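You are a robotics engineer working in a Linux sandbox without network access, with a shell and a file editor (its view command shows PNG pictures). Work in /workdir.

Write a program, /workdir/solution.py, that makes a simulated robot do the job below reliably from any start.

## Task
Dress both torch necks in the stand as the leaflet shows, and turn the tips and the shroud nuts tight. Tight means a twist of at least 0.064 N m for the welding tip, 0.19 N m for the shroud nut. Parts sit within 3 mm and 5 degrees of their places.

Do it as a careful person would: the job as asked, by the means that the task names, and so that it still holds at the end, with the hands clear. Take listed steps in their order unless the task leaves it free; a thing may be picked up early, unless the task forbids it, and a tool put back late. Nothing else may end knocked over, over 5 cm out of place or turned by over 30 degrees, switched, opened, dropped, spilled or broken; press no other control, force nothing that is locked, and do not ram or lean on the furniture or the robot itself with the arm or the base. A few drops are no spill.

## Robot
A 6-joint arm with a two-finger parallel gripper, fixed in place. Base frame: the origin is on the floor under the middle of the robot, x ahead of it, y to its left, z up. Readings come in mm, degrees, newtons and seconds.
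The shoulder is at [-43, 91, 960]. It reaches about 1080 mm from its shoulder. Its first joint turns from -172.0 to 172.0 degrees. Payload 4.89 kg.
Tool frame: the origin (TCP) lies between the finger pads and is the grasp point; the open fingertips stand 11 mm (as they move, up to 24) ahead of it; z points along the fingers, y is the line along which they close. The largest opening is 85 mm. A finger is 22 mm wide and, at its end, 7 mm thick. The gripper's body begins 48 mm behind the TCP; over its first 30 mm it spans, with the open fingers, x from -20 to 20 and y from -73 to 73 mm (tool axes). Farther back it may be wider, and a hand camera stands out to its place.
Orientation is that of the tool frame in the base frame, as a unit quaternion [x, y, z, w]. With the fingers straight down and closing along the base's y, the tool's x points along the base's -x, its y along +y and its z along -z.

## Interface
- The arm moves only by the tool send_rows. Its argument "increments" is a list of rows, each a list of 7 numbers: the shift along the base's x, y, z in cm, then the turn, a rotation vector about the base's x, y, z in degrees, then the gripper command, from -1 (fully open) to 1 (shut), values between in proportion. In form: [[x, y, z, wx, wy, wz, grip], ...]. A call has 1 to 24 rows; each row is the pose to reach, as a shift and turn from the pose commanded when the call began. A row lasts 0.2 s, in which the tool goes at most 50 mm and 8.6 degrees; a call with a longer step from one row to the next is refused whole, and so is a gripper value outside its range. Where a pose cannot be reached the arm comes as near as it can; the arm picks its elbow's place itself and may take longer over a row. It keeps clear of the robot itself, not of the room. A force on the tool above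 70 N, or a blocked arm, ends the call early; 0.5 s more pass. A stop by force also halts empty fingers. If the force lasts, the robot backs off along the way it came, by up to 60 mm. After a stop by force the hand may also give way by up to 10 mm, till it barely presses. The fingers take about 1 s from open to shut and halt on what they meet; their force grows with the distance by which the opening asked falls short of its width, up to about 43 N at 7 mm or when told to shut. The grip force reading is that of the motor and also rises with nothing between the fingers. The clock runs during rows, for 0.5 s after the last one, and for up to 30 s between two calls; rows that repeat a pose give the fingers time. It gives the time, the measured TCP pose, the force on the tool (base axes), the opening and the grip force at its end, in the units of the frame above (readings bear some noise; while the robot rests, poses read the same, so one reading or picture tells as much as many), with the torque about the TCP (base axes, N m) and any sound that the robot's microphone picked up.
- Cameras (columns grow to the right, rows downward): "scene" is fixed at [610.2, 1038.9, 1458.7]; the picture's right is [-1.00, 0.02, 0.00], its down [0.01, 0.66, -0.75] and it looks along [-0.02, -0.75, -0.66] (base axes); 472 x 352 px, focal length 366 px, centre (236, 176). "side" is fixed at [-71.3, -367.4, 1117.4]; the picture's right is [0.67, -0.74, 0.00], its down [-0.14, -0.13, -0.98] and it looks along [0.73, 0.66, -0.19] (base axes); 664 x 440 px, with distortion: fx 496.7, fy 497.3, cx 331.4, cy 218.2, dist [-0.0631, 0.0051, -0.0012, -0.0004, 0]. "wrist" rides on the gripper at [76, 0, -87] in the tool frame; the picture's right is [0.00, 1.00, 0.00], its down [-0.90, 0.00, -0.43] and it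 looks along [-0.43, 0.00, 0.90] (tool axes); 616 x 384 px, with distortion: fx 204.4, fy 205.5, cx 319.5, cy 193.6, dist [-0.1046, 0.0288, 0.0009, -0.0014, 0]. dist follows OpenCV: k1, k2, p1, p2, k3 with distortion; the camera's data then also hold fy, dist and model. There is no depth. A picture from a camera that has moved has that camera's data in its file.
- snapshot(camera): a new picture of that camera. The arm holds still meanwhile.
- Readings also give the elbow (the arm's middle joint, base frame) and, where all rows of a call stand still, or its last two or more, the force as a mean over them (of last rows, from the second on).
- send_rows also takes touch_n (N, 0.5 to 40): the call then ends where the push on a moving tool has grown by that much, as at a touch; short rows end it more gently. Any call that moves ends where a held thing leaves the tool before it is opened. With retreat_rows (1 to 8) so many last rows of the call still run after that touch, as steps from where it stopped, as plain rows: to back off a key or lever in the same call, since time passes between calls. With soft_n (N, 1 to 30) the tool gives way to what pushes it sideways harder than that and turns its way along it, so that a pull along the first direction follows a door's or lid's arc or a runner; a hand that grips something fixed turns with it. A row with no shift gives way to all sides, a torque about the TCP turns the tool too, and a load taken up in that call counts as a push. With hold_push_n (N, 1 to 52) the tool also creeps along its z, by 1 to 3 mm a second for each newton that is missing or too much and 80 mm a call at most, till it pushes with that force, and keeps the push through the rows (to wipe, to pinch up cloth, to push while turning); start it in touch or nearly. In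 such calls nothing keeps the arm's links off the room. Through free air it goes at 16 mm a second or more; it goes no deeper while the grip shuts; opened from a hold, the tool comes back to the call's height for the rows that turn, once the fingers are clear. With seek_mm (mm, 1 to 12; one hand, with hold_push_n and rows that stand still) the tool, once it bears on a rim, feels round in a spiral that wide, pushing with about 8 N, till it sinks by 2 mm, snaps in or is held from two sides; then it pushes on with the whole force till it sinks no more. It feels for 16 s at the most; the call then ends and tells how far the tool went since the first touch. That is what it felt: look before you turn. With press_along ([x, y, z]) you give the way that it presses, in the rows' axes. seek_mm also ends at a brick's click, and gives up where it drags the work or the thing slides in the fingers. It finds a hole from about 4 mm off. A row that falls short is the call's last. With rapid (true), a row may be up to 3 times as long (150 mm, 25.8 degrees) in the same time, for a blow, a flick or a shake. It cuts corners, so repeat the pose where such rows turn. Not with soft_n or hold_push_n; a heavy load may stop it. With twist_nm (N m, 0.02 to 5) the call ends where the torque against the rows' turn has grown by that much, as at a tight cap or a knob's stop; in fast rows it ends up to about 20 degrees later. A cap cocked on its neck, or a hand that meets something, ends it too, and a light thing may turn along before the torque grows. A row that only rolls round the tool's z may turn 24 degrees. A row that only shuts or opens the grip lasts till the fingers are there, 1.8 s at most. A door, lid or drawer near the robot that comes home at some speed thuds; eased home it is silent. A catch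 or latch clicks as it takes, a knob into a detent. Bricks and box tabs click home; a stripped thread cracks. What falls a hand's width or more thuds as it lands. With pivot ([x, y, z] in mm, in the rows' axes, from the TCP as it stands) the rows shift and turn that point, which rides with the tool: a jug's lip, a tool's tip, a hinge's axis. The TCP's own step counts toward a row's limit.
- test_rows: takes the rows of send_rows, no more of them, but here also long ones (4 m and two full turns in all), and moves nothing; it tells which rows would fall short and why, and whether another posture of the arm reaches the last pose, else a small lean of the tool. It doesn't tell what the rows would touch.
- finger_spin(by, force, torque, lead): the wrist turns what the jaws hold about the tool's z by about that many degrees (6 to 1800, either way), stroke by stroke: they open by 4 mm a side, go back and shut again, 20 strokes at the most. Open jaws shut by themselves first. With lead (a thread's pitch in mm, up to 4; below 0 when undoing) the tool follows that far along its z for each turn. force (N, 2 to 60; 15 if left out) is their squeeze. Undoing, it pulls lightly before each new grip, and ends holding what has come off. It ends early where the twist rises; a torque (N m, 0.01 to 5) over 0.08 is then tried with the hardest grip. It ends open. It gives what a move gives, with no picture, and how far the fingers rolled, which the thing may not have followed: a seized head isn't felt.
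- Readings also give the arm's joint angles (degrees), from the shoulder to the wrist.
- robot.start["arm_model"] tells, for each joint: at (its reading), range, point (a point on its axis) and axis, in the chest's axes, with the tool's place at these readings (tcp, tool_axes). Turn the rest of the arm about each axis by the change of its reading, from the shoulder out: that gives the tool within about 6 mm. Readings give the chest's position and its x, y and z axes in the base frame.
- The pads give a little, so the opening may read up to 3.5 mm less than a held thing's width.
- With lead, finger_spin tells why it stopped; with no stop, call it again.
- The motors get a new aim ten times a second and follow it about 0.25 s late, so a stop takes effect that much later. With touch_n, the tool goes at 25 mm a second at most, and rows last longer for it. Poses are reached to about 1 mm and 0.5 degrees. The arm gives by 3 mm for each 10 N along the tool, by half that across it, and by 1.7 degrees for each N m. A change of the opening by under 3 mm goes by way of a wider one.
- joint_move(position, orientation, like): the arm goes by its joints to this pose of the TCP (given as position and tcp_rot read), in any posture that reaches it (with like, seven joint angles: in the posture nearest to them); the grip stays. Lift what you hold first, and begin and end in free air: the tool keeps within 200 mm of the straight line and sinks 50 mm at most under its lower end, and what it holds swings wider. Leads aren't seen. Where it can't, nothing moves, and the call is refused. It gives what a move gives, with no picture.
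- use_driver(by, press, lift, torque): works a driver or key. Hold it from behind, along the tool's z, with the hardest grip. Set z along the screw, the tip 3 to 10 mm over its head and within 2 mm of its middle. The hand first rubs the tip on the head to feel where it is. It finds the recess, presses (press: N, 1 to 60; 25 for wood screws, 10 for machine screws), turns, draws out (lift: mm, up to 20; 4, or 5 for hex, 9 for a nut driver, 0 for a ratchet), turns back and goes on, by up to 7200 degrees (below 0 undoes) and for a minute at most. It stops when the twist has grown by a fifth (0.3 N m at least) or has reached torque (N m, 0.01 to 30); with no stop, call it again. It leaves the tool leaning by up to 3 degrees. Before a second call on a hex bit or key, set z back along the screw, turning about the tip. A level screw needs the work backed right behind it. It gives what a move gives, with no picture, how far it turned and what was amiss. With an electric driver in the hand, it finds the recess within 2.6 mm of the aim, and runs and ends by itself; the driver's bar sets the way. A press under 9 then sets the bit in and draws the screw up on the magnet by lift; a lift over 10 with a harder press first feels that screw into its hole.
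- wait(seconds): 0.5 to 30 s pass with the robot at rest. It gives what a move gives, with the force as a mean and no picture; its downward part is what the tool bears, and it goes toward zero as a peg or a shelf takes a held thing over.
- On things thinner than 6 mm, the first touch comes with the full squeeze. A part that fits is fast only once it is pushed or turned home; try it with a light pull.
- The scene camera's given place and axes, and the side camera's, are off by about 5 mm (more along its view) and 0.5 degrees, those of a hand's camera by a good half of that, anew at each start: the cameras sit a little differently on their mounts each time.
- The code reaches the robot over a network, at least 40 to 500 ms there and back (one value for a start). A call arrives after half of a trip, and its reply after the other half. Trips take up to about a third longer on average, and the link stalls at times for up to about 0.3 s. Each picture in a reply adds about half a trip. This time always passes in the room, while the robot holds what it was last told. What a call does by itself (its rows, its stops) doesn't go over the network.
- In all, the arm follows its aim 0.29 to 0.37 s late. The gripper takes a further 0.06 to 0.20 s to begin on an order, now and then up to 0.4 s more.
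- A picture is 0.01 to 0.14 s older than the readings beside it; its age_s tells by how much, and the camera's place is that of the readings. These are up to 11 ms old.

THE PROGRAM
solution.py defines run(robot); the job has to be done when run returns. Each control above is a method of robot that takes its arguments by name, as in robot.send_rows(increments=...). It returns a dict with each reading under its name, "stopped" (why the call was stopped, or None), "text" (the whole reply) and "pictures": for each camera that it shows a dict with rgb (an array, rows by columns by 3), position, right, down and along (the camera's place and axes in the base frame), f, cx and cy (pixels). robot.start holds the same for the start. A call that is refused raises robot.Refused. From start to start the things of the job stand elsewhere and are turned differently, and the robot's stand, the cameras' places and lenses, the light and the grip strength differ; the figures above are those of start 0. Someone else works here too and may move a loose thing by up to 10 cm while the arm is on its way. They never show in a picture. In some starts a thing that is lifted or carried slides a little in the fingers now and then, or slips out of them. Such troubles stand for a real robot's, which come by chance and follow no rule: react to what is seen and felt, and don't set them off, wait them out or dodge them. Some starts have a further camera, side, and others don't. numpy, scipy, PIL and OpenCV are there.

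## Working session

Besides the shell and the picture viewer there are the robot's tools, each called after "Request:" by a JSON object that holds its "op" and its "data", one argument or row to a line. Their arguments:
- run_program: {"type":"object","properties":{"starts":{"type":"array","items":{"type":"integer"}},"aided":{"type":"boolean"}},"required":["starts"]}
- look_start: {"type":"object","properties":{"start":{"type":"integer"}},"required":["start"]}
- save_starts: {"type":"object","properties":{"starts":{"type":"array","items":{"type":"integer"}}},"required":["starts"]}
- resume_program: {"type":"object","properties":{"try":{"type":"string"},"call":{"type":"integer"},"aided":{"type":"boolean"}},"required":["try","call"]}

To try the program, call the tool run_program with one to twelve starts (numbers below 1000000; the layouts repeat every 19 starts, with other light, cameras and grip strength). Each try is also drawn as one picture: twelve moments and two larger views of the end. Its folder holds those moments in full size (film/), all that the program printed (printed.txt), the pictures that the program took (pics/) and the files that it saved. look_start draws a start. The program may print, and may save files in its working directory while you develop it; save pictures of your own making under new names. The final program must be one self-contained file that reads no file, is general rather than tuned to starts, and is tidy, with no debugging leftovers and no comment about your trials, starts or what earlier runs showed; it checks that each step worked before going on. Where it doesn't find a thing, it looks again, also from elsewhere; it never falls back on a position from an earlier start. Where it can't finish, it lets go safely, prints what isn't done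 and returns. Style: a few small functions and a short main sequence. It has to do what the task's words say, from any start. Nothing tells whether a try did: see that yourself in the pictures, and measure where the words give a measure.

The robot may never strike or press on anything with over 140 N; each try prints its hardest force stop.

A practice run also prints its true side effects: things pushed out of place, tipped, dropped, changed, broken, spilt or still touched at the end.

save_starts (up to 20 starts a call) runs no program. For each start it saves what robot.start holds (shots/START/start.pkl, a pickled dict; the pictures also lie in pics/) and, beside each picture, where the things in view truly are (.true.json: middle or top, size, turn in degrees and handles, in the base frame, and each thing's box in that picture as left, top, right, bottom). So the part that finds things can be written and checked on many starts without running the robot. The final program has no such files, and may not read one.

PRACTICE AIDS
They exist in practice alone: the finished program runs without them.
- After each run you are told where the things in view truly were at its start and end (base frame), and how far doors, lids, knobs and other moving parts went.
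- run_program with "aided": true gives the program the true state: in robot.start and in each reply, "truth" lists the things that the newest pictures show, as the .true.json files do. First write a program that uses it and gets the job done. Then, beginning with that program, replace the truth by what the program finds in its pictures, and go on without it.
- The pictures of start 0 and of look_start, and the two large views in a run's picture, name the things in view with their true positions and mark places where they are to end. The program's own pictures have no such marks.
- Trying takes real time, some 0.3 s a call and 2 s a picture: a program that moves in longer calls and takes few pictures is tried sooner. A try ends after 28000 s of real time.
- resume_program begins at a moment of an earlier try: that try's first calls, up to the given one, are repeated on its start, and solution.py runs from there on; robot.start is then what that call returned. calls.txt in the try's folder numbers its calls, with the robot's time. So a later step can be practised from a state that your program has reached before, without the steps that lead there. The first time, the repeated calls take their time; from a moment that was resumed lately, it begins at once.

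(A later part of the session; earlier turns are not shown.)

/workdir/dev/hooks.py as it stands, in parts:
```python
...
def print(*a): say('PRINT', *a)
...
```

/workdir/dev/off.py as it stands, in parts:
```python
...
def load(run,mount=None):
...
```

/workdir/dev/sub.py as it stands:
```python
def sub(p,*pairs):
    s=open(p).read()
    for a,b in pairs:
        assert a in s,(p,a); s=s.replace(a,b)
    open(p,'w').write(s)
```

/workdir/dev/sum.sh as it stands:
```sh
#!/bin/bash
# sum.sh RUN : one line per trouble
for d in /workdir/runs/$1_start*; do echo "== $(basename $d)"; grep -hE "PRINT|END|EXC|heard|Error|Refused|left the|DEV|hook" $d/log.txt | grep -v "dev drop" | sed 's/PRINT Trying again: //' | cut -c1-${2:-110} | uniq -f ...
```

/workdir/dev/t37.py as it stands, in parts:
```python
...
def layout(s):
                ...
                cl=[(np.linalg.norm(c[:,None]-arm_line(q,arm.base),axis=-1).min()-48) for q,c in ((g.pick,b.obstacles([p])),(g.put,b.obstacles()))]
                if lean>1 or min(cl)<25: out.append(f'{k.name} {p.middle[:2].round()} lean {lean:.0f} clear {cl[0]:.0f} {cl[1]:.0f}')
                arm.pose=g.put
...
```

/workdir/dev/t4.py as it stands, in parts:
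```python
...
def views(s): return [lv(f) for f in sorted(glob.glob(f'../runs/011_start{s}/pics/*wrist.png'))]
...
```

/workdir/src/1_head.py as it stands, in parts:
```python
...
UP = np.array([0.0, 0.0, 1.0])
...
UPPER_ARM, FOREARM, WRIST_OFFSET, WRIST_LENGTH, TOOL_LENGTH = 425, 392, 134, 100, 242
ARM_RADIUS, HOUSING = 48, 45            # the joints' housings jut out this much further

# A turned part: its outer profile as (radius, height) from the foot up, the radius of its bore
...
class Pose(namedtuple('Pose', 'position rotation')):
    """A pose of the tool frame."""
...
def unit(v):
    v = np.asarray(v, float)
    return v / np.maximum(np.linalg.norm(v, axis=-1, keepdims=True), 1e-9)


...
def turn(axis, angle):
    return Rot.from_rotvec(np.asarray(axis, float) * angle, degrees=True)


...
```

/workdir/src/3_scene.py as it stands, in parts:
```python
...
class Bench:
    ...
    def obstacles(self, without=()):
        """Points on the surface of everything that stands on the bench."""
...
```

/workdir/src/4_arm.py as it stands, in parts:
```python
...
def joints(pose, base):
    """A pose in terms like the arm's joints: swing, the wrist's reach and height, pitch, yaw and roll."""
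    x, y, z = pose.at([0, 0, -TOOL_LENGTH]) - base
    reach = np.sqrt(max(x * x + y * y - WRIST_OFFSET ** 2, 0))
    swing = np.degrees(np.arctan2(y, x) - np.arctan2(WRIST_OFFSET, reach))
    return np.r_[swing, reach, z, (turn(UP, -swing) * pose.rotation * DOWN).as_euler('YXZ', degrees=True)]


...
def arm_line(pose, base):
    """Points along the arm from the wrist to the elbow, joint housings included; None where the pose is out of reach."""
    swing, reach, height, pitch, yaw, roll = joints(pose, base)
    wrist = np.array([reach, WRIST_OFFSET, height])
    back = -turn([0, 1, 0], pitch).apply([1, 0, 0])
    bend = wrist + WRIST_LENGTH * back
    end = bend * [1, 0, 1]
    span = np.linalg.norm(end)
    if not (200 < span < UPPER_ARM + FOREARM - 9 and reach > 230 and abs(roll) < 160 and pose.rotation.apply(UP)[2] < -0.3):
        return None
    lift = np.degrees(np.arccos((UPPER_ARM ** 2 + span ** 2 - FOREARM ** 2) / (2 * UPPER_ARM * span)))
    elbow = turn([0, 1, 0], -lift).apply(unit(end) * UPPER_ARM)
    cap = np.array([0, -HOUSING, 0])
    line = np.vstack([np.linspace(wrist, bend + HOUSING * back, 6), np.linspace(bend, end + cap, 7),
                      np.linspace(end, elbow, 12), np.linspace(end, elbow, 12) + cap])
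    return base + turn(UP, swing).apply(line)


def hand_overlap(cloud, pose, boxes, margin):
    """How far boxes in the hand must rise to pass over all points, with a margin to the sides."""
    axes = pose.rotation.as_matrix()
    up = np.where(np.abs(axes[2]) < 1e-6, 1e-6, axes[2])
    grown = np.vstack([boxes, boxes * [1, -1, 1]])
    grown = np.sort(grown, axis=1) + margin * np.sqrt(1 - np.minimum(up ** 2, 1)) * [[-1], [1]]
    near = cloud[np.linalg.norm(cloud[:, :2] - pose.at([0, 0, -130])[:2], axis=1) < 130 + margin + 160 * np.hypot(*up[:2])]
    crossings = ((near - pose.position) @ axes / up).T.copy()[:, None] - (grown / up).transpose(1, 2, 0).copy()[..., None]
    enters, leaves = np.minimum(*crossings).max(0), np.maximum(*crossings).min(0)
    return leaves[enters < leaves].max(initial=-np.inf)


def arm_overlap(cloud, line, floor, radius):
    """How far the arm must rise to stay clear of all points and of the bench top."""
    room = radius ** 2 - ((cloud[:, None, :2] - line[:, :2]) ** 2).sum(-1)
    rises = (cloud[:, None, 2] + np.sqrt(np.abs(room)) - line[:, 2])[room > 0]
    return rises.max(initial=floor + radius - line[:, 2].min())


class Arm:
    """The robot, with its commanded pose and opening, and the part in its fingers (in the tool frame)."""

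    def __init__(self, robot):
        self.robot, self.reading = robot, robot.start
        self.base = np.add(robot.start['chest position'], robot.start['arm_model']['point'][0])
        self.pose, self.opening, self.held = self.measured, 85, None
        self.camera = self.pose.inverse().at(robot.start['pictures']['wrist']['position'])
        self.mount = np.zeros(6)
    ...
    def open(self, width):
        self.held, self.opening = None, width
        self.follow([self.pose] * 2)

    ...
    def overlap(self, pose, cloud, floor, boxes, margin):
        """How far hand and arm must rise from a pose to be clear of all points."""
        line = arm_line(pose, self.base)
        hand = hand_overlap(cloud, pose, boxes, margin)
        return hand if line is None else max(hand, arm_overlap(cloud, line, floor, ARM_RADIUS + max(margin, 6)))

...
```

Request:
{"op": "run_program", "data": {
  "starts": [109,117,112,100,116,106,110,114,118,107,128,136],
  "aided": true
}}

```text
start 109: the program ran to its end; ended at 1550 s after 566 calls; force stops 0; side effects: none; picture: runs/028_start109/film.png
truly, at the start (base frame, mm): neck liner middle [832.0, 212.0, 772.0], turned -91.0 degrees; insulator ring middle [892.0, 600.0, 747.0], turned -103.0 degrees; gas diffuser middle [682.0, 477.0, 750.0], turned 20.0 degrees; spatter guard middle [648.0, 622.0, 747.0], turned -88.0 degrees; gas shroud middle [734.0, 238.0, 776.0], turned -178.0 degrees; insulator ring middle [689.0, 397.0, 747.0], turned -21.0 degrees; gas diffuser middle [774.0, 588.0, 750.0], turned 76.0 degrees; spatter guard middle [844.0, 531.0, 747.0], turned -129.0 degrees; gas shroud middle [705.0, 152.0, 776.0], turned -175.0 degrees; welding tip middle [830.0, 122.0, 802.0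], turned -1.0 degrees; shroud nut middle [854.0, -25.0, 748.0], turned -37.0 degrees; welding tip middle [830.0, 77.0, 802.0], turned -1.0 degrees; shroud nut middle [608.0, -17.0, 748.0], turned 135.0 degrees; tip holder middle [831.0, 144.0, 764.0], turned -91.0 degrees
truly, at the end (base frame, mm): neck liner middle [770.0, 460.0, 840.0], turned -86.0 degrees; insulator ring middle [770.0, 340.0, 847.0], turned -120.0 degrees; gas diffuser middle [770.0, 460.0, 864.0], turned -1.0 degrees; spatter guard middle [770.0, 340.0, 881.0], turned -104.0 degrees; gas shroud middle [770.0, 460.0, 876.0], turned 132.0 degrees; insulator ring middle [770.0, 460.0, 847.0], turned -31.0 degrees; gas diffuser middle [770.0, 340.0, 864.0], turned 60.0 degrees; spatter guard middle [770.0, 460.0, 881.0], turned -151.0 degrees; gas shroud middle [770.0, 340.0, 876.0], turned -160.0 degrees; welding tip middle [770.0, 460.0, 890.0], turned 30.0 degrees; shroud nut middle [770.0, 460.0, 841.0], turned -158.0 degrees; welding tip middle [770.0, 340.0, 890.0], turned 14.0 degrees; shroud nut middle [770.0, 340.0, 841.0], turned 23.0 degrees; leaflet middle [1004.0, 322.0, 873.0], turned -89.0 degrees; tip holder middle [831.0, 144.0, 764.0], turned -91.0 degrees

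start 117: the program ran to its end; ended at 1656 s after 599 calls; force stops 0; side effects: none; picture: runs/028_start117/film.png
truly, at the start (base frame, mm): neck liner middle [941.0, 36.0, 772.0], turned -94.0 degrees; insulator ring middle [761.0, 346.0, 747.0], turned -62.0 degrees; gas diffuser middle [634.0, 481.0, 750.0], turned 159.0 degrees; spatter guard middle [678.0, 297.0, 747.0], turned -119.0 degrees; gas shroud middle [720.0, -4.0, 776.0], turned 5.0 degrees; neck liner middle [938.0, -9.0, 772.0], turned -94.0 degrees; insulator ring middle [958.0, 488.0, 747.0], turned 99.0 degrees; gas diffuser middle [688.0, 193.0, 750.0], turned -48.0 degrees; spatter guard middle [904.0, 282.0, 747.0], turned 45.0 degrees; gas shroud middle [569.0, 2.0, 776.0], turned 8.0 degrees; welding tip middle [935.0, -54.0, 802.0], turned -4.0 degrees; shroud nut middle [814.0, -184.0, 748.0], turned -178.0 degrees; welding tip middle [932.0, -99.0, 802.0], turned -4.0 degrees; shroud nut middle [887.0, -255.0, 748.0], turned -17.0 degrees
truly, at the end (base frame, mm): neck liner middle [820.0, 260.0, 840.0], turned -66.0 degrees; insulator ring middle [820.0, 260.0, 847.0], turned -63.0 degrees; gas diffuser middle [820.0, 140.0, 864.0], turned 132.0 degrees; spatter guard middle [820.0, 140.0, 881.0], turned -135.0 degrees; gas shroud middle [820.0, 260.0, 876.0], turned -54.0 degrees; neck liner middle [820.0, 140.0, 840.0], turned -52.0 degrees; insulator ring middle [820.0, 140.0, 847.0], turned 86.0 degrees; gas diffuser middle [820.0, 260.0, 864.0], turned -48.0 degrees; spatter guard middle [820.0, 260.0, 881.0], turned 45.0 degrees; gas shroud middle [820.0, 140.0, 876.0], turned 108.0 degrees; welding tip middle [820.0, 260.0, 890.0], turned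 15.0 degrees; shroud nut middle [820.0, 260.0, 841.0], turned -59.0 degrees; welding tip middle [820.0, 140.0, 890.0], turned 15.0 degrees; shroud nut middle [820.0, 140.0, 841.0], turned -131.0 degrees; tip holder middle [937.0, -32.0, 764.0], turned -94.0 degrees; leaflet middle [1079.0, 201.0, 873.0], turned -91.0 degrees

start 112: the program ran to its end; ended at 1340 s after 528 calls; force stops 0; side effects: none; picture: runs/028_start112/film.png
truly, at the start (base frame, mm): insulator ring middle [810.0, -204.0, 747.0], turned -70.0 degrees; gas diffuser middle [721.0, -269.0, 750.0], turned 164.0 degrees; spatter guard middle [1052.0, -164.0, 747.0], turned 158.0 degrees; gas shroud middle [546.0, -381.0, 776.0], turned -28.0 degrees; insulator ring middle [837.0, -462.0, 747.0], turned 55.0 degrees; gas diffuser middle [924.0, -231.0, 750.0], turned 1.0 degrees; spatter guard middle [943.0, -369.0, 747.0], turned -137.0 degrees; gas shroud middle [633.0, -281.0, 776.0], turned 114.0 degrees; welding tip middle [589.0, -528.0, 802.0], turned -67.0 degrees; shroud nut middle [459.0, -596.0, 748.0], turned -47.0 degrees; welding tip middle [547.0, -545.0, 802.0], turned -67.0 degrees; shroud nut middle [615.0, -650.0, 748.0], turned 140.0 degrees; tip holder middle [610.0, -519.0, 764.0], turned -157.0 degrees
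truly, at the end (base frame, mm): insulator ring middle [834.0, -325.0, 847.0], turned -70.0 degrees; gas diffuser middle [834.0, -325.0, 864.0], turned 165.0 degrees; spatter guard middle [749.0, -410.0, 881.0], turned 129.0 degrees; gas shroud middle [749.0, -411.0, 876.0], turned -136.0 degrees; insulator ring middle [750.0, -410.0, 847.0], turned 40.0 degrees; gas diffuser middle [749.0, -410.0, 864.0], turned -14.0 degrees; spatter guard middle [834.0, -325.0, 881.0], turned -135.0 degrees; gas shroud middle [834.0, -326.0, 876.0], turned 48.0 degrees; welding tip middle [834.0, -325.0, 890.0], turned -45.0 degrees; shroud nut middle [750.0, -410.0, 841.0], turned -170.0 degrees; welding tip middle [750.0, -410.0, 890.0], turned -45.0 degrees; shroud nut middle [834.0, -325.0, 841.0], turned 34.0 degrees; tip holder middle [610.0, -519.0, 764.0], turned -157.0 degrees; leaflet middle [976.0, -549.0, 873.0], turned -136.0 degrees

start 100: the program ran to its end; ended at 1343 s after 529 calls; force stops 0; side effects: none; picture: runs/028_start100/film.png
truly, at the start (base frame, mm): insulator ring middle [749.0, 578.0, 747.0], turned 63.0 degrees; gas diffuser middle [614.0, 374.0, 750.0], turned -20.0 degrees; spatter guard middle [641.0, 258.0, 747.0], turned 52.0 degrees; gas shroud middle [745.0, -180.0, 776.0], turned 117.0 degrees; insulator ring middle [694.0, 520.0, 747.0], turned -77.0 degrees; gas diffuser middle [736.0, 527.0, 750.0], turned -103.0 degrees; spatter guard middle [780.0, 486.0, 747.0], turned -20.0 degrees; gas shroud middle [761.0, -68.0, 776.0], turned 72.0 degrees; welding tip middle [867.0, 2.0, 802.0], turned -10.0 degrees; shroud nut middle [681.0, 75.0, 748.0], turned -90.0 degrees; welding tip middle [859.0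, -42.0, 802.0], turned -10.0 degrees; shroud nut middle [631.0, 188.0, 748.0], turned -165.0 degrees
truly, at the end (base frame, mm): insulator ring middle [770.0, 240.0, 847.0], turned 33.0 degrees; gas diffuser middle [770.0, 360.0, 864.0], turned -18.0 degrees; spatter guard middle [770.0, 240.0, 881.0], turned 54.0 degrees; gas shroud middle [770.0, 240.0, 876.0], turned 145.0 degrees; insulator ring middle [770.0, 360.0, 847.0], turned -91.0 degrees; gas diffuser middle [770.0, 240.0, 864.0], turned -118.0 degrees; spatter guard middle [770.0, 360.0, 881.0], turned -34.0 degrees; gas shroud middle [771.0, 360.0, 876.0], turned 2.0 degrees; welding tip middle [770.0, 360.0, 890.0], turned 15.0 degrees; shroud nut middle [770.0, 240.0, 841.0], turned 124.0 degrees; welding tip middle [770.0, 240.0, 890.0], turned 15.0 degrees; shroud nut middle [770.0, 360.0, 841.0], turned -90.0 degrees; leaflet middle [965.0, 396.0, 873.0], turned -94.0 degrees; tip holder middle [871.0, 24.0, 764.0], turned -100.0 degrees

start 116: the program ran to its end; ended at 1265 s after 493 calls; force stops 0; side effects: none; picture: runs/028_start116/film.png
truly, at the start (base frame, mm): neck liner middle [712.0, 184.0, 772.0], turned -88.0 degrees; insulator ring middle [502.0, 624.0, 747.0], turned 33.0 degrees; gas diffuser middle [823.0, 322.0, 750.0], turned 72.0 degrees; spatter guard middle [545.0, 354.0, 747.0], turned -63.0 degrees; gas shroud middle [630.0, 154.0, 776.0], turned 93.0 degrees; insulator ring middle [636.0, 569.0, 747.0], turned 140.0 degrees; gas diffuser middle [493.0, 379.0, 750.0], turned 27.0 degrees; spatter guard middle [792.0, 617.0, 747.0], turned 2.0 degrees; gas shroud middle [785.0, 43.0, 776.0], turned -113.0 degrees; welding tip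 middle [715.0, 94.0, 802.0], turned 2.0 degrees; shroud nut middle [771.0, 265.0, 748.0], turned -88.0 degrees; welding tip middle [717.0, 49.0, 802.0], turned 2.0 degrees; shroud nut middle [527.0, 228.0, 748.0], turned -137.0 degrees
truly, at the end (base frame, mm): insulator ring middle [670.0, 290.0, 847.0], turned 21.0 degrees; gas diffuser middle [670.0, 410.0, 864.0], turned 87.0 degrees; spatter guard middle [670.0, 410.0, 881.0], turned -63.0 degrees; gas shroud middle [670.0, 410.0, 876.0], turned 25.0 degrees; insulator ring middle [670.0, 410.0, 847.0], turned 124.0 degrees; gas diffuser middle [670.0, 290.0, 864.0], turned 12.0 degrees; spatter guard middle [670.0, 290.0, 881.0], turned -13.0 degrees; gas shroud middle [670.0, 290.0, 876.0], turned -141.0 degrees; welding tip middle [670.0, 410.0, 890.0], turned 30.0 degrees; shroud nut middle [670.0, 410.0, 841.0], turned 135.0 degrees; welding tip middle [670.0, 290.0, 890.0], turned 30.0 degrees; shroud nut middle [670.0, 290.0, 841.0], turned 80.0 degrees; tip holder middle [715.0, 116.0, 764.0], turned -88.0 degrees; leaflet middle [967.0, 288.0, 873.0], turned -90.0 degrees

start 106: the program ran to its end; ended at 2210 s after 859 calls; force stops 0; side effects: none; picture: runs/028_start106/film.png
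truly, at the start (base frame, mm): neck liner middle [752.0, -418.0, 772.0], turned -113.0 degrees; insulator ring middle [1052.0, 41.0, 747.0], turned 54.0 degrees; gas diffuser middle [867.0, 60.0, 750.0], turned -21.0 degrees; spatter guard middle [788.0, -167.0, 747.0], turned -44.0 degrees; gas shroud middle [667.0, -398.0, 776.0], turned 137.0 degrees; neck liner middle [734.0, -460.0, 772.0], turned -113.0 degrees; insulator ring middle [913.0, -56.0, 747.0], turned 66.0 degrees; gas diffuser middle [739.0, -38.0, 750.0], turned -71.0 degrees; spatter guard middle [777.0, -116.0, 747.0], turned -121.0 degrees; gas shroud middle [608.0, -148.0, 776.0], turned 178.0 degrees; welding tip middle [717.0, -501.0, 802.0], turned -23.0 degrees; shroud nut middle [719.0, -646.0, 748.0], turned 99.0 degrees; welding tip middle [699.0, -543.0, 802.0], turned -23.0 degrees; shroud nut middle [525.0, -459.0, 748.0], turned 136.0 degrees
truly, at the end (base frame, mm): insulator ring middle [820.0, -268.0, 847.0], turned 24.0 degrees; gas diffuser middle [820.0, -268.0, 864.0], turned -51.0 degrees; spatter guard middle [905.0, -183.0, 881.0], turned -41.0 degrees; gas shroud middle [820.0, -268.0, 876.0], turned 101.0 degrees; insulator ring middle [905.0, -184.0, 847.0], turned 51.0 degrees; gas diffuser middle [905.0, -183.0, 864.0], turned -71.0 degrees; spatter guard middle [820.0, -268.0, 881.0], turned -136.0 degrees; gas shroud middle [905.0, -184.0, 876.0], turned 85.0 degrees; welding tip middle [905.0, -183.0, 890.0], turned 0.0 degrees; shroud nut middle [820.0, -268.0, 841.0], turned 114.0 degrees; welding tip middle [820.0, -268.0, 890.0], turned 0.0 degrees; shroud nut middle [905.0, -183.0, 841.0], turned 71.0 degrees; leaflet middle [1066.0, -336.0, 873.0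], turned -131.0 degrees; tip holder middle [725.0, -481.0, 764.0], turned -113.0 degrees

start 110: the program ran to its end; ended at 1456 s after 566 calls; force stops 0; side effects: none; picture: runs/028_start110/film.png
truly, at the start (base frame, mm): insulator ring middle [803.0, 419.0, 747.0], turned 28.0 degrees; gas diffuser middle [674.0, 460.0, 750.0], turned 165.0 degrees; spatter guard middle [804.0, 629.0, 747.0], turned 141.0 degrees; gas shroud middle [576.0, 265.0, 776.0], turned -15.0 degrees; insulator ring middle [624.0, 482.0, 747.0], turned 139.0 degrees; gas diffuser middle [576.0, 363.0, 750.0], turned 2.0 degrees; spatter guard middle [831.0, 271.0, 747.0], turned 130.0 degrees; gas shroud middle [862.0, -115.0, 776.0], turned -105.0 degrees; welding tip middle [784.0, -28.0, 802.0], turned 16.0 degrees; shroud nut middle [634.0, 182.0, 748.0], turned 37.0 degrees; welding tip middle [797.0, -71.0, 802.0], turned 16.0 degrees; shroud nut middle [831.0, 332.0, 748.0], turned -176.0 degrees; tip holder middle [778.0, -7.0, 764.0], turned -74.0 degrees
truly, at the end (base frame, mm): insulator ring middle [719.0, 360.0, 847.0], turned 29.0 degrees; gas diffuser middle [720.0, 360.0, 864.0], turned 174.0 degrees; spatter guard middle [720.0, 240.0, 881.0], turned 110.0 degrees; gas shroud middle [720.0, 360.0, 876.0], turned -98.0 degrees; insulator ring middle [720.0, 240.0, 847.0], turned 124.0 degrees; gas diffuser middle [720.0, 240.0, 864.0], turned -13.0 degrees; spatter guard middle [720.0, 360.0, 881.0], turned 144.0 degrees; gas shroud middle [720.0, 240.0, 876.0], turned 180.0 degrees; welding tip middle [720.0, 360.0, 890.0], turned 45.0 degrees; shroud nut middle [720.0, 240.0, 841.0], turned -87.0 degrees; welding tip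 middle [720.0, 240.0, 890.0], turned 45.0 degrees; shroud nut middle [720.0, 360.0, 841.0], turned 40.0 degrees; leaflet middle [994.0, 359.0, 873.0], turned -86.0 degrees; tip holder middle [778.0, -6.0, 764.0], turned -74.0 degrees

start 114: the program ran to its end; ended at 1345 s after 501 calls; force stops 0; side effects: none; picture: runs/028_start114/film.png
truly, at the start (base frame, mm): neck liner middle [783.0, 133.0, 772.0], turned -100.0 degrees; insulator ring middle [703.0, 456.0, 747.0], turned -88.0 degrees; gas diffuser middle [823.0, 457.0, 750.0], turned 125.0 degrees; spatter guard middle [623.0, 614.0, 747.0], turned 158.0 degrees; gas shroud middle [658.0, 51.0, 776.0], turned 113.0 degrees; neck liner middle [776.0, 89.0, 772.0], turned -100.0 degrees; insulator ring middle [579.0, 495.0, 747.0], turned -117.0 degrees; gas diffuser middle [909.0, 380.0, 750.0], turned -148.0 degrees; spatter guard middle [854.0, 538.0, 747.0], turned -115.0 degrees; gas shroud middle [637.0, 158.0, 776.0], turned 102.0 degrees; welding tip middle [768.0, 44.0, 802.0], turned -10.0 degrees; shroud nut middle [710.0, 238.0, 748.0], turned -173.0 degrees; welding tip middle [760.0, 0.0, 802.0], turned -10.0 degrees; shroud nut middle [867.0, -111.0, 748.0], turned -176.0 degrees
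truly, at the end (base frame, mm): neck liner middle [820.0, 360.0, 840.0], turned -106.0 degrees; insulator ring middle [820.0, 360.0, 847.0], turned -104.0 degrees; gas diffuser middle [820.0, 240.0, 864.0], turned 108.0 degrees; spatter guard middle [820.0, 240.0, 881.0], turned 126.0 degrees; gas shroud middle [820.0, 240.0, 876.0], turned 36.0 degrees; neck liner middle [820.0, 240.0, 840.0], turned -124.0 degrees; insulator ring middle [820.0, 240.0, 847.0], turned -150.0 degrees; gas diffuser middle [820.0, 360.0, 864.0], turned -149.0 degrees; spatter guard middle [820.0, 360.0, 881.0], turned -118.0 degrees; gas shroud middle [820.0, 360.0, 876.0], turned 80.0 degrees; welding tip middle [820.0, 360.0, 890.0], turned 15.0 degrees; shroud nut middle [820.0, 360.0, 841.0], turned 62.0 degrees; welding tip middle [820.0, 240.0, 890.0], turned 15.0 degrees; shroud nut middle [820.0, 240.0, 841.0], turned 73.0 degrees; tip holder middle [772.0, 66.0, 764.0], turned -100.0 degrees; leaflet middle [1088.0, 273.0, 873.0], turned -95.0 degrees

start 118: the program ran to its end; ended at 1418 s after 548 calls; force stops 0; side effects: none; picture: runs/028_start118/film.png
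truly, at the start (base frame, mm): neck liner middle [839.0, 235.0, 772.0], turned -107.0 degrees; insulator ring middle [623.0, 449.0, 747.0], turned -6.0 degrees; gas diffuser middle [762.0, 702.0, 750.0], turned -89.0 degrees; spatter guard middle [760.0, 623.0, 747.0], turned 5.0 degrees; gas shroud middle [531.0, 76.0, 776.0], turned -42.0 degrees; neck liner middle [826.0, 192.0, 772.0], turned -107.0 degrees; insulator ring middle [525.0, 532.0, 747.0], turned 108.0 degrees; gas diffuser middle [751.0, 552.0, 750.0], turned -110.0 degrees; spatter guard middle [564.0, 604.0, 747.0], turned -112.0 degrees; gas shroud middle [638.0, -4.0, 776.0], turned 81.0 degrees; welding tip middle [813.0, 149.0, 802.0], turned -17.0 degrees; shroud nut middle [660.0, 248.0, 748.0], turned -114.0 degrees; welding tip middle [800.0, 106.0, 802.0], turned -17.0 degrees; shroud nut middle [807.0, 18.0, 748.0], turned 131.0 degrees; tip holder middle [820.0, 170.0, 764.0], turned -107.0 degrees
truly, at the end (base frame, mm): neck liner middle [720.0, 460.0, 840.0], turned -101.0 degrees; insulator ring middle [720.0, 460.0, 847.0], turned -6.0 degrees; gas diffuser middle [720.0, 340.0, 864.0], turned -104.0 degrees; spatter guard middle [720.0, 460.0, 881.0], turned -9.0 degrees; gas shroud middle [720.0, 460.0, 876.0], turned -119.0 degrees; neck liner middle [720.0, 340.0, 840.0], turned -91.0 degrees; insulator ring middle [720.0, 340.0, 847.0], turned 93.0 degrees; gas diffuser middle [720.0, 460.0, 864.0], turned -96.0 degrees; spatter guard middle [720.0, 340.0, 881.0], turned -143.0 degrees; gas shroud middle [720.0, 340.0, 876.0], turned 73.0 degrees; welding tip middle [720.0, 460.0, 890.0], turned 0.0 degrees; shroud nut middle [720.0, 460.0, 841.0], turned -154.0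 degrees; welding tip middle [720.0, 340.0, 890.0], turned 0.0 degrees; shroud nut middle [720.0, 340.0, 841.0], turned 47.0 degrees; tip holder middle [820.0, 170.0, 764.0], turned -107.0 degrees; leaflet middle [997.0, 382.0, 873.0], turned -90.0 degrees

start 107: the program ran to its end; ended at 1824 s after 620 calls; force stops 0; side effects: none; picture: runs/028_start107/film.png
truly, at the start (base frame, mm): neck liner middle [830.0, 186.0, 772.0], turned -108.0 degrees; insulator ring middle [591.0, 409.0, 747.0], turned 146.0 degrees; gas diffuser middle [862.0, 295.0, 750.0], turned 64.0 degrees; spatter guard middle [798.0, 364.0, 747.0], turned -101.0 degrees; gas shroud middle [584.0, 124.0, 776.0], turned 45.0 degrees; neck liner middle [816.0, 143.0, 772.0], turned -108.0 degrees; insulator ring middle [556.0, 477.0, 747.0], turned 59.0 degrees; gas diffuser middle [804.0, 646.0, 750.0], turned 43.0 degrees; spatter guard middle [649.0, 435.0, 747.0], turned 33.0 degrees; gas shroud middle [604.0, -46.0, 776.0], turned 138.0 degrees; welding tip middle [802.0, 100.0, 802.0], turned -18.0 degrees; shroud nut middle [697.0, 87.0, 748.0], turned -165.0 degrees; welding tip middle [788.0, 57.0, 802.0], turned -18.0 degrees; shroud nut middle [654.0, 286.0, 748.0], turned -12.0 degrees
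truly, at the end (base frame, mm): neck liner middle [720.0, 360.0, 840.0], turned -112.0 degrees; insulator ring middle [720.0, 360.0, 847.0], turned 130.0 degrees; gas diffuser middle [720.0, 360.0, 864.0], turned 64.0 degrees; spatter guard middle [720.0, 360.0, 881.0], turned -99.0 degrees; gas shroud middle [720.0, 360.0, 876.0], turned -6.0 degrees; neck liner middle [720.0, 240.0, 840.0], turned -83.0 degrees; insulator ring middle [720.0, 240.0, 847.0], turned 13.0 degrees; gas diffuser middle [720.0, 240.0, 864.0], turned -150.0 degrees; spatter guard middle [720.0, 240.0, 881.0], turned 17.0 degrees; gas shroud middle [720.0, 240.0, 876.0], turned 18.0 degrees; welding tip middle [720.0, 360.0, 890.0], turned 0.0 degrees; shroud nut middle [720.0, 240.0, 841.0], turned 57.0 degrees; welding tip middle [720.0, 240.0, 890.0], turned 0.0 degrees; shroud nut middle [720.0, 360.0, 841.0], turned -133.0 degrees; tip holder middle [808.0, 121.0, 764.0], turned -108.0 degrees; leaflet middle [997.0, 368.0, 873.0], turned -92.0 degrees

start 128: the program ran to its end; ended at 1478 s after 529 calls; force stops 0; side effects: none; picture: runs/028_start128/film.png
truly, at the start (base frame, mm): insulator ring middle [892.0, 600.0, 747.0], turned -103.0 degrees; gas diffuser middle [682.0, 477.0, 750.0], turned 20.0 degrees; spatter guard middle [648.0, 622.0, 747.0], turned -88.0 degrees; gas shroud middle [734.0, 238.0, 776.0], turned -178.0 degrees; insulator ring middle [689.0, 397.0, 747.0], turned -21.0 degrees; gas diffuser middle [774.0, 588.0, 750.0], turned 76.0 degrees; spatter guard middle [844.0, 531.0, 747.0], turned -129.0 degrees; gas shroud middle [705.0, 152.0, 776.0], turned -175.0 degrees; welding tip middle [830.0, 122.0, 802.0],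 turned -1.0 degrees; shroud nut middle [854.0, -25.0, 748.0], turned -37.0 degrees; welding tip middle [830.0, 77.0, 802.0], turned -1.0 degrees; shroud nut middle [608.0, -17.0, 748.0], turned 135.0 degrees
truly, at the end (base frame, mm): insulator ring middle [770.0, 340.0, 847.0], turned -119.0 degrees; gas diffuser middle [770.0, 460.0, 864.0], turned 19.0 degrees; spatter guard middle [770.0, 340.0, 881.0], turned -104.0 degrees; gas shroud middle [770.0, 460.0, 876.0], turned -164.0 degrees; insulator ring middle [770.0, 460.0, 847.0], turned -21.0 degrees; gas diffuser middle [770.0, 341.0, 864.0], turned 61.0 degrees; spatter guard middle [770.0, 460.0, 881.0], turned -130.0 degrees; gas shroud middle [770.0, 340.0, 876.0], turned 73.0 degrees; welding tip middle [770.0, 460.0, 890.0], turned 30.0 degrees; shroud nut middle [770.0, 460.0, 841.0], turned -158.0 degrees; welding tip middle [770.0, 340.0, 890.0], turned 15.0 degrees; shroud nut middle [770.0, 340.0, 841.0], turned 21.0 degrees; leaflet middle [1004.0, 322.0, 873.0], turned -89.0 degrees; tip holder middle [831.0, 144.0, 764.0], turned -91.0 degrees

start 136: the program ran to its end; ended at 1611 s after 605 calls; force stops 0; side effects: none; picture: runs/028_start136/film.png
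truly, at the start (base frame, mm): insulator ring middle [761.0, 346.0, 747.0], turned -62.0 degrees; gas diffuser middle [634.0, 481.0, 750.0], turned 159.0 degrees; spatter guard middle [678.0, 297.0, 747.0], turned -119.0 degrees; gas shroud middle [720.0, -4.0, 776.0], turned 5.0 degrees; neck liner middle [938.0, -9.0, 772.0], turned -94.0 degrees; insulator ring middle [958.0, 488.0, 747.0], turned 99.0 degrees; gas diffuser middle [688.0, 193.0, 750.0], turned -48.0 degrees; spatter guard middle [904.0, 282.0, 747.0], turned 45.0 degrees; gas shroud middle [569.0, 2.0, 776.0], turned 8.0 degrees; welding tip middle [935.0, -54.0, 802.0], turned -4.0 degrees; shroud nut middle [814.0, -184.0, 748.0], turned -178.0 degrees; welding tip middle [932.0, -99.0, 802.0], turned -4.0 degrees; shroud nut middle [887.0, -255.0, 748.0], turned -17.0 degrees
truly, at the end (base frame, mm): insulator ring middle [820.0, 260.0, 847.0], turned -61.0 degrees; gas diffuser middle [820.0, 140.0, 864.0], turned 129.0 degrees; spatter guard middle [820.0, 140.0, 881.0], turned -135.0 degrees; gas shroud middle [820.0, 260.0, 876.0], turned 16.0 degrees; neck liner middle [820.0, 140.0, 840.0], turned -65.0 degrees; insulator ring middle [820.0, 140.0, 847.0], turned 85.0 degrees; gas diffuser middle [820.0, 260.0, 864.0], turned -45.0 degrees; spatter guard middle [820.0, 260.0, 881.0], turned 48.0 degrees; gas shroud middle [820.0, 140.0, 876.0], turned -100.0 degrees; welding tip middle [820.0, 260.0, 890.0], turned 15.0 degrees; shroud nut middle [820.0, 260.0, 841.0], turned -44.0 degrees; welding tip middle [820.0, 140.0, 890.0], turned 15.0 degrees; shroud nut middle [820.0, 140.0, 841.0], turned -134.0 degrees; tip holder middle [937.0, -32.0, 764.0], turned -94.0 degrees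; leaflet middle [1079.0, 201.0, 873.0], turned -91.0 degrees
```

```bash
cd /workdir && dev/sum.sh 028 && grep -l "leant" runs/028_start*/log.txt; grep -h "REPLY" runs/028_start*/log.txt | cut -c8-120 | sort | uniq -c | sort -rn | head -20
```

```text
== 028_start100
 818.1 the spatter guard is no longer where it was.
1341.7 PRINT Both necks are dressed, and their tips and nuts are tight.
1343.0 END real 1617
== 028_start106
1203.7 the fingers missed the shroud nut.
1673.2 no shroud nut is at hand.
2208.7 PRINT Both necks are dressed, and their tips and nuts are tight.
2210.1 END real 2350
== 028_start107
 529.8    REPLY insert/travel heard: thud
 534.1 the gas diffuser slipped.
 642.0 the fingers missed the gas diffuser.
1821.7 PRINT Both necks are dressed, and their tips and nuts are tight.
1823.4 END real 2071
== 028_start109
 383.7 the fingers missed the insulator ring.
1548.1 PRINT Both necks are dressed, and their tips and nuts are tight.
1549.6 END real 1888
== 028_start110
 405.3 the fingers missed the gas diffuser.
1454.2 PRINT Both necks are dressed, and their tips and nuts are tight.
1455.6 END real 1681
== 028_start112
1338.2 PRINT Both necks are dressed, and their tips and nuts are tight.
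1339.6 END real 1620
== 028_start114
1343.5 PRINT Both necks are dressed, and their tips and nuts are tight.
1344.9 END real 1662
== 028_start116
1263.8 PRINT Both necks are dressed, and their tips and nuts are tight.
1265.0 END real 1561
== 028_start117
 381.6 the fingers missed the insulator ring.
1654.0 PRINT Both necks are dressed, and their tips and nuts are tight.
1655.6 END real 1886
== 028_start118
1416.0 PRINT Both necks are dressed, and their tips and nuts are tight.
1417.4 END real 1725
== 028_start128
1476.5 PRINT Both necks are dressed, and their tips and nuts are tight.
1478.1 END real 1659
== 028_start136
 360.2 the fingers missed the insulator ring.
1141.2    REPLY insert/travel stopped in row 3: the held thing left the tool; the commanded pose is now the me
1144.5 the shroud nut slipped.
1609.3 PRINT Both necks are dressed, and their tips and nuts are tight.
1610.7 END real 1862
runs/028_start109/log.txt
runs/028_start117/log.txt
runs/028_start128/log.txt
runs/028_start136/log.txt
      4    REPLY take the forearm leant on something, up to 10 N
      3    REPLY take the forearm leant on something, up to 9 N
      2    REPLY take the forearm leant on something, up to 7 N
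      1    REPLY take the forearm leant on something, up to 24 N
      1    REPLY take the forearm leant on something, up to 11 N
      1    REPLY insert/travel stopped in row 3: the held thing left the tool; the commanded pose is now the measured one
      1    REPLY insert/travel heard: thud
```

```bash
cd /workdir && for s in 109 117 128 136; do echo == $s; grep -B4 -A3 "leant" runs/028_start$s/log.txt | cut -c1-150 | head -16;  grep -B2 -A1 "leant" runs/028_start$s/moves.txt | cut -c1-190 | head -9; done
```

```text
== 109
 339.2 ## insulator ring real 526
 339.2  plan axis [-0.5   0.   -0.87] w 22 roll 32 144
 365.2   belief 0.64 insulator ring [891.9 601.1 747.2] ax [0. 0. 1.] TRUE d=[-0.1  1.1  0.2] tilt 0
 365.2  plan axis [-0.5   0.   -0.87] w 22 roll 17 31
 376.6    REPLY take the forearm leant on something, up to 9 N
 379.9    REPLY take the forearm leant on something, up to 9 N
 381.2    REPLY take the forearm leant on something, up to 10 N
 383.7 PRINT Trying again: the fingers missed the insulator ring.
 395.3   on neck False
 416.2 search insulator ring True [(0.56, [891.0, 601.0, 747.0], 1.0), (0.56, [891.0, 601.0, 747.0], 1.0), (0.03, [788.0, 453.0, 763.0], 0.0), (0.01, 
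375.4 take/travel send_rows 2 {} [] [887.9, 596.3, 827.7] F [0.1, -0.1, -0.3] M [0.0, -0.01, -0.03] w 34.5 j6 -16.8 
376.6 take joint_move 0 {} [887.2 596.4 827.8] [888.0, 596.2, 827.9] F [-0.4, -0.3, -0.4] M [-0.01, 0.04, -0.01] w 34.5 j6 -16.8 
379.9 take send_rows 12 {'touch_n': 6} [] [887.5, 596.0, 774.1] F [-0.6, 0.1, 0.0] M [0.01, 0.0, 0.03] w 34.5 j6 -16.8 the forearm leant on something, up to 9 N
381.2 take send_rows 2 {} [] [887.5, 596.0, 774.1] F [-0.03, -0.11, 0.23] M [-0.01, 0.05, 0.02] w 34.5 j6 -16.8 the forearm leant on something, up to 9 N
383.7 take send_rows 8 {} [] [886.9, 596.7, 831.3] F [-0.4, 0.2, -0.3] M [-0.03, -0.01, 0.02] w 34.5 j6 -16.7 the forearm leant on something, up to 10 N
385.8 is_on_neck/travel send_rows 2 {} [] [887.3, 596.8, 862.4] F [0.2, -0.1, -0.2] M [0.0, -0.02, -0.01] w 34.5 j6 -16.7 
== 117
 349.9 ## insulator ring real 525
 349.9  plan axis [-0.5   0.   -0.87] w 22 roll 24 145
 367.8   belief 0.64 insulator ring [957.8 486.9 747. ] ax [0. 0. 1.] TRUE d=[-0.2 -1.1  0. ] tilt 0
 367.8  plan axis [-0.5   0.   -0.87] w 22 roll 24 31
 374.3    REPLY take the forearm leant on something, up to 10 N
 377.7    REPLY take the forearm leant on something, up to 10 N
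 379.1    REPLY take the forearm leant on something, up to 10 N
 381.6 PRINT Trying again: the fingers missed the insulator ring.
 394.2   on neck False
 416.4 search insulator ring True [(0.59, [958.0, 487.0, 747.0], 1.0), (0.59, [958.0, 487.0, 747.0], 1.0), (0.0, [848.0, 260.0, 794.0], 0.0), (0.0, [8
367.8 take/look wait 0 {'seconds': 0.5} [] [952.8, 482.2, 828.4] F [0.21, -0.02, 0.0] M [-0.03, -0.01, 0.0] w 33.6 j6 -24.0 
374.3 take joint_move 0 {} [953.2 482.2 827.6] [952.7, 482.6, 827.3] F [-0.4, 0.4, 1.3] M [-0.02, -0.01, 0.0] w 33.6 j6 -24.0 
377.7 take send_rows 12 {'touch_n': 6} [] [953.3, 482.4, 773.6] F [0.6, 0.7, -0.2] M [0.0, 0.0, 0.02] w 33.6 j6 -24.0 the forearm leant on something, up to 10 N
379.1 take send_rows 2 {} [] [953.3, 482.4, 773.6] F [0.25, -0.05, -0.07] M [-0.01, -0.02, 0.01] w 33.6 j6 -24.0 the forearm leant on something, up to 10 N
381.6 take send_rows 8 {} [] [953.1, 482.1, 830.9] F [-0.9, -0.7, -0.8] M [0.01, -0.02, 0.0] w 33.6 j6 -24.0 the forearm leant on something, up to 10 N
384.0 is_on_neck/travel send_rows 2 {} [] [953.3, 482.4, 861.2] F [-0.3, 0.1, -0.2] M [-0.01, 0.02, -0.01] w 33.6 j6 -24.0 
== 128
 357.5 ## insulator ring real 514
 357.5  plan axis [-0.5   0.   -0.87] w 22 roll 17 144
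 374.6   belief 0.62 insulator ring [891.4 600.2 747. ] ax [0. 0. 1.] TRUE d=[-0.6  0.2  0. ] tilt 0
 374.6  plan axis [-0.5   0.   -0.87] w 22 roll 17 15
 390.3    REPLY take the forearm leant on something, up to 11 N
 391.5    REPLY take the forearm leant on something, up to 24 N
 412.3   held [ 2.5 -0.   4.3] TRUE d=[0.6 0.4 5. ] tilt 0
 416.7   entered [0. 0.] F [ 1.95 -0.21  0.29]
 421.1   lowered [768.5 339.3 872.5] F [2.2 0.9 2.3]
387.0 take joint_move 0 {} [890.3 599.1 827.6] [889.9, 599.0, 827.3] F [0.4, -0.5, 0.1] M [-0.02, -0.01, -0.02] w 34.5 j6 -16.6 
390.3 take send_rows 12 {'touch_n': 6} [] [890.2, 599.2, 771.1] F [0.2, 0.1, 0.5] M [0.0, -0.02, -0.01] w 34.5 j6 -16.6 
391.5 take joint_move 0 {} [890.3 599.1 767.6] [890.7, 599.4, 771.6] F [0.8, -0.6, 0.1] M [-0.01, -0.01, -0.01] w 34.5 j6 -16.6 the forearm leant on something, up to 11 N
393.2 take send_rows 2 {} [] [890.5, 599.6, 772.3] F [-1.03, 0.04, 4.71] M [0.02, 0.01, -0.01] w 22.2 j6 -16.6 the forearm leant on something, up to 24 N
395.9 insert/travel send_rows 5 {} [] [890.4, 599.2, 804.2] F [-0.1, -0.4, -0.6] M [0.0, 0.0, -0.01] w 22.2 j6 -16.6 
== 136
 327.8 ## insulator ring real 496
 327.8  plan axis [-0.5   0.   -0.87] w 22 roll 24 145
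 346.5   belief 0.66 insulator ring [958.3 488.2 747.1] ax [0. 0. 1.] TRUE d=[0.3 0.2 0.1] tilt 0
 346.5  plan axis [-0.5   0.   -0.87] w 22 roll 24 31
 353.3    REPLY take the forearm leant on something, up to 9 N
 356.5    REPLY take the forearm leant on something, up to 7 N
 357.8    REPLY take the forearm leant on something, up to 7 N
 360.2 PRINT Trying again: the fingers missed the insulator ring.
 372.0   on neck False
 392.8 search insulator ring True [(0.62, [958.0, 488.0, 747.0], 1.0), (0.62, [958.0, 488.0, 747.0], 1.0), (0.0, [768.0, 220.0, 751.0], 0.0), (0.0, [7
346.5 take/look wait 0 {'seconds': 0.5} [] [952.8, 483.0, 827.3] F [0.02, 0.07, -0.09] M [-0.01, 0.0, -0.01] w 33.9 j6 -24.3 
353.3 take joint_move 0 {} [953.6 483.5 827.7] [953.3, 483.8, 826.9] F [0.3, 0.0, 0.2] M [0.01, 0.0, 0.0] w 33.9 j6 -24.3 
356.5 take send_rows 12 {'touch_n': 6} [] [955.2, 483.1, 772.6] F [0.3, -0.1, 0.9] M [-0.01, -0.02, 0.01] w 33.9 j6 -24.3 the forearm leant on something, up to 9 N
357.8 take send_rows 2 {} [] [955.3, 483.1, 772.6] F [-0.07, 0.31, 0.18] M [-0.01, -0.01, 0.02] w 33.9 j6 -24.3 the forearm leant on something, up to 7 N
360.2 take send_rows 8 {} [] [953.2, 483.7, 830.4] F [-0.1, 0.9, 0.1] M [-0.01, -0.01, -0.01] w 33.9 j6 -24.3 the forearm leant on something, up to 7 N
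362.4 is_on_neck/travel send_rows 2 {} [] [952.6, 483.3, 859.8] F [0.5, -0.1, 0.2] M [0.04, 0.05, 0.03] w 33.9 j6 -24.3 
```

```bash
cd /workdir && cat > dev/t38.py <<'E'
exec(open('/workdir/dev/t37.py').read().split("if __name__")[0])
for run,t,pos in [('027_start90',938,(884.8,597.8,778.6)),('028_start109',375,(887.5,596,774.1)),('028_start128',386,(890.7,599.4,771.6)),('028_start117',367,(953.3,482.4,773.6)),('028_start136',346,(955.2,483.1,772.6))]:
    f=open(f'/workdir/runs/{run}/views.pk','rb'); last=None
    while True:
        d=pickle.load(f)
        if d['t']>t+1: break
        last=d
    d=last; s=int(run.split('start')[1])%19; arm,b=layout(s)
    rot=Rot.from_quat(d['q'])
    M=[l for l in open(f'/workdir/runs/{run}/moves.txt') if 'leant' in l][0]; j6=float(M.split('j6 ')[1].split()[0])
    pose=Pose(np.array(pos),rot)
    J=joints(pose,arm.base); print(run,d['t'],'j6',j6,'joints',J)
    line=arm_line(pose,arm.base); S=turn(UP,-J[0]); loc=lambda p:S.apply(p-arm.base)
    end,elbow,bend=loc(line[13]),loc(line[24]),loc(line[6]); print('  end',end,'elbow',elbow,'bend',bend)
    for n in b.necks:
        p=loc(n.foot)-end; u=unit(elbow-end); print('   neck top rel end (fwd,lat,up)',p,'along forearm %.0f, under %.0f'%(p@u,np.linalg.norm((p-(p@u)*u)[[0,2]])))
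E
OMP_NUM_THREADS=1 python3 dev/t38.py
```

```text
027_start90 938.4 j6 12.7 joints [ 30.42 879.29  16.42 -34.2   -8.57 -12.58]
  end [796.58  -0.   -39.79] elbow [419.59  -0.    67.62] bend [796.58 134.   -39.79]
   neck top rel end (fwd,lat,up) [ 48.27  37.66 -44.28] along forearm -59, under 29
   neck top rel end (fwd,lat,up) [-12.29 -65.72 -44.28] along forearm -0, under 46
028_start109 365.2 j6 -16.8 joints [ 24.16 901.28  23.77 -24.94  17.07  32.01]Traceback (most recent call last):
  File "/workdir/dev/t38.py", line 14, in <module>
    end,elbow,bend=loc(line[13]),loc(line[24]),loc(line[6]); print('  end',end,'elbow',elbow,'bend',bend)
                       ~~~~^^^^
TypeError: 'NoneType' object is not subscriptable
```

```bash
cd /workdir && cat > dev/t38.py <<'E'
exec(open('/workdir/dev/t37.py').read().split("if __name__")[0])
for run,lean,pos in [('027_start90',35,(884.8,597.8,778.6)),('028_start109',30,(887.5,596,774.1)),('028_start128',30,(890.7,599.4,771.6)),('028_start117',30,(953.3,482.4,773.6)),('028_start136',30,(955.2,483.1,772.6))]:
    s=int(run.split('start')[1])%19; arm,b=layout(s)
    M=[l for l in open(f'/workdir/runs/{run}/moves.txt') if 'leant' in l][0]; j6=float(M.split('j6 ')[1].split()[0])
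    ax=np.array([-np.sin(np.radians(lean)),0,-np.cos(np.radians(lean))])
    first=Rot.align_vectors([UP,[1,0,0]],[ax,[0,1,0]])[0]
    C=[Pose(np.array(pos),turn(UP,a)*first) for a in np.arange(0,360,0.25)]
    C=[p for p in C if joints(p,arm.base)[3]<0]
    pose=min(C,key=lambda p:abs(joints(p,arm.base)[5]+j6))
    J=joints(pose,arm.base); print(run,'j6',j6,'joints',J)
    line=arm_line(pose,arm.base); S=turn(UP,-J[0]); loc=lambda p:S.apply(p-arm.base)
    end,elbow,bend=loc(line[13]),loc(line[24]),loc(line[6]); print('  end',end,'elbow',elbow,'bend',bend, 'span',np.linalg.norm(end))
    for n in b.necks:
        p=loc(n.foot)-end; u=unit(elbow-end); print('   neck top rel end (fwd,lat,up)',p,'along forearm %.0f, under %.0f'%(p@u,np.linalg.norm((p-(p@u)*u)[[0,2]])))
    c=b.obstacles(); D=np.linalg.norm(c[:,None]-line,axis=-1); i,k=np.unravel_index(D.argmin(),D.shape); print('   nearest',c[i],k,D.min())
    e,al=b.leaflet; print('   leaflet ends',loc(e-al*210)-end,loc(e+al*210)-end)
E
OMP_NUM_THREADS=1 python3 dev/t38.py
```

```text
027_start90 j6 12.7 joints [ 30.47 880.11  16.73 -34.01  -8.8  -12.77]
  end [797.22  -0.   -39.2 ] elbow [419.76  -0.    66.55] bend [797.22 134.   -39.2 ] span 798.1839768222953
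   neck top rel end (fwd,lat,up) [ 47.67  36.87 -44.87] along forearm -58, under 30
   neck top rel end (fwd,lat,up) [-12.99 -66.46 -44.87] along forearm 0, under 47
   nearest [769.73 347.28 876.03] 12 48.449288977754975
   leaflet ends [ 205.19   38.28 -180.87] [  -7.78 -323.72 -180.87]
028_start109 j6 -16.8 joints [ 25.94 890.5   23.58 -28.58   9.52  16.88]
  end [802.69  -0.   -24.27] elbow [420.39   0.    62.41] bend [802.69 134.   -24.27] span 803.0564706613271
   neck top rel end (fwd,lat,up) [ 36.64 103.54 -59.8 ] along forearm -49, under 50
   neck top rel end (fwd,lat,up) [-15.66  -4.26 -59.8 ] along forearm 2, under 62
   nearest [774.91 344.88 876.03] 13 60.54250189652963
   leaflet ends [ 193.56  117.4  -195.8 ] [   9.87 -260.3  -195.8 ]
028_start128 j6 -16.6 joints [ 26.07 895.02  21.08 -28.64   9.33  16.54]
  end [807.25  -0.   -26.85] elbow [422.35   0.    47.39] bend [807.25 134.   -26.85] span 807.7002695378335
   neck top rel end (fwd,lat,up) [ 32.33 101.52 -57.22] along forearm -43, under 50
   neck top rel end (fwd,lat,up) [-20.24  -6.15 -57.22] along forearm 9, under 60
   nearest [774.91 344.88 876.03] 13 58.9920884527538
   leaflet ends [ 189.27  115.   -193.22] [   4.68 -262.26 -193.22]
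028_start117 j6 -24.0 joints [ 17.63 889.71  23.38 -27.2   13.18  23.92]
  end [800.77   0.   -22.33] elbow [419.44  -0.    68.52] bend [800.77 134.   -22.33] span 801.0780251050547
   neck top rel end (fwd,lat,up) [  2.56  18.25 -61.34] along forearm -17, under 59
   neck top rel end (fwd,lat,up) [-33.83 -96.06 -61.34] along forearm 19, under 68
   nearest [817.92 254.3  876.13] 10 61.39054926637628
   leaflet ends [ 220.29  140.93 -197.34] [  77.21 -253.95 -197.34]
028_start136 j6 -24.3 joints [ 17.6  891.92  22.38 -27.14  13.3   24.17]
  end [802.93   0.   -23.24] elbow [420.4    0.    62.39] bend [802.93 134.   -23.24] span 803.2651273346721
   neck top rel end (fwd,lat,up) [  0.39  18.59 -60.43] along forearm -14, under 59
   neck top rel end (fwd,lat,up) [-35.95 -95.73 -60.43] along forearm 22, under 67
   nearest [820.83 253.98 876.13] 10 60.50262239644826
   leaflet ends [ 218.06  141.37 -196.43] [  75.16 -253.57 -196.43]
```

```bash
cd /workdir && python3 - <<'E'
exec(open('dev/sub.py').read())
s=open('src/4_arm.py').read()
a=s.index("    cap = np.array([0, -HOUSING, 0])"); b=s.index("def hand_overlap")
s=s[:a]+"""    cap = np.array([0, -HOUSING, 0])
    wrists = np.vstack([np.linspace(wrist, bend + HOUSING * back, 6), np.linspace(bend, end, 5)])
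    forearm = np.vstack([np.linspace(end, elbow, 12), np.linspace(end, elbow, 12) + cap])
    return np.c_[base + turn(UP, swing).apply(np.vstack([wrists, forearm])),
                 [WRIST_RADIUS] * len(wrists) + [FOREARM_RADIUS] * len(forearm)]


"""+s[b:]
a=s.index("def arm_overlap"); b=s.index("class Arm")
s=s[:a]+'''def arm_overlap(cloud, balls, floor, margin):
    """How far the arm must rise to keep a margin to all points and to the bench top."""
    radii = balls[:, 3] + margin
    room = radii ** 2 - ((cloud[:, None, :2] - balls[:, :2]) ** 2).sum(-1)
    rises = (cloud[:, None, 2] + np.sqrt(np.abs(room)) - balls[:, 2])[room > 0]
    return rises.max(initial=(floor + radii - balls[:, 2]).max())


'''+s[b:]
open('src/4_arm.py','w').write(s)
sub('src/4_arm.py',
('"""Points along the arm from the wrist to the elbow, joint housings included; None where the pose is out of reach."""','"""Balls (x, y, z, radius) that cover the arm from the wrist to the elbow; None where the pose is out of reach."""'),
("""        line = arm_line(pose, self.base)
        hand = hand_overlap(cloud, pose, boxes, margin)
        return hand if line is None else max(hand, arm_overlap(cloud, line, floor, ARM_RADIUS + max(margin, 6)))""",
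"""        balls = arm_balls(pose, self.base)
        hand = hand_overlap(cloud, pose, boxes, margin)
        return hand if balls is None else max(hand, arm_overlap(cloud, balls, floor, max(margin, 8)))"""))
sub('src/1_head.py',("ARM_RADIUS, HOUSING = 48, 45            # the joints' housings jut out this much further\n","WRIST_RADIUS, FOREARM_RADIUS, HOUSING = 52, 62, 35       # a joint's housing juts out sideways\n"))
E
sed -i 's/arm_line/arm_balls/g' src/*.py dev/t37.py dev/t29.py
python3 - <<'E'
exec(open('/workdir/dev/sub.py').read())
sub('/workdir/dev/t37.py',("(np.linalg.norm(c[:,None]-arm_balls(q,arm.base),axis=-1).min()-48)","(np.linalg.norm(c[:,None]-arm_balls(q,arm.base)[:,:3],axis=-1)-arm_balls(q,arm.base)[:,3]).min()"),
("out.append(f'{k.name} {p.middle[:2].round()} lean","out.append(f'{k.name} {p.middle[:2].round()} {joints(g.pick,arm.base).round()} lean"))
E
export OMP_NUM_THREADS=1; (timeout 500 python3 dev/t37.py 3 17 0 > /tmp/o1 2>&1 &  timeout 500 python3 dev/t37.py 14 15 4 > /tmp/o2 2>&1; wait); cat /tmp/o1 /tmp/o2
```

```text
3
     47s
     [820. 261.]
     [820. 141.]
     insulator ring [958. 488.] [ 16. 897.  18. -22.  20.  40.] lean 30 clear 11 158
17
     44s
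     [ 835. -326.]
     [ 750. -410.]
     spatter guard [ 943. -369.] [-34. 896.  41. -10.  11.  48.] lean 15 clear 21 182
     spatter guard [1052. -164.] [-16. 895.  27. -24.  -6. -13.] lean 25 clear 20 184
0
     40s
     [820. 360.]
     [820. 240.]
     gas diffuser [909. 380.] [ 18. 895.  47.  -7.  -7. -47.] lean 10 clear 57 186
     spatter guard [854. 538.] [ 28. 895.  41. -13.  -7. -27.] lean 15 clear 16 168
14
     47s
     [770. 460.]
     [770. 340.]
     NONE insulator ring [892. 600. 747.]
     gas diffuser [774. 588.] [ 32. 895.  49.  -5.  -1. -16.] lean 5 clear 69 196
     spatter guard [844. 531.] [ 27. 895.  45. -10.  -2. -11.] lean 10 clear 17 169
15
     40s
     [720. 360.]
     [720. 241.]
     spatter guard [804. 629.] [ 32. 900.  41. -15.  -1.  -2.] lean 15 clear 12 182
4
     40s
     [720. 460.]
     [720. 340.]
     gas diffuser [762. 702.] [ 38. 899.  35. -20.  -3.  -7.] lean 20 clear 23 195
     spatter guard [760. 623.] [ 35. 895.  45.  -8.  -6. -35.] lean 10 clear 19 167
```

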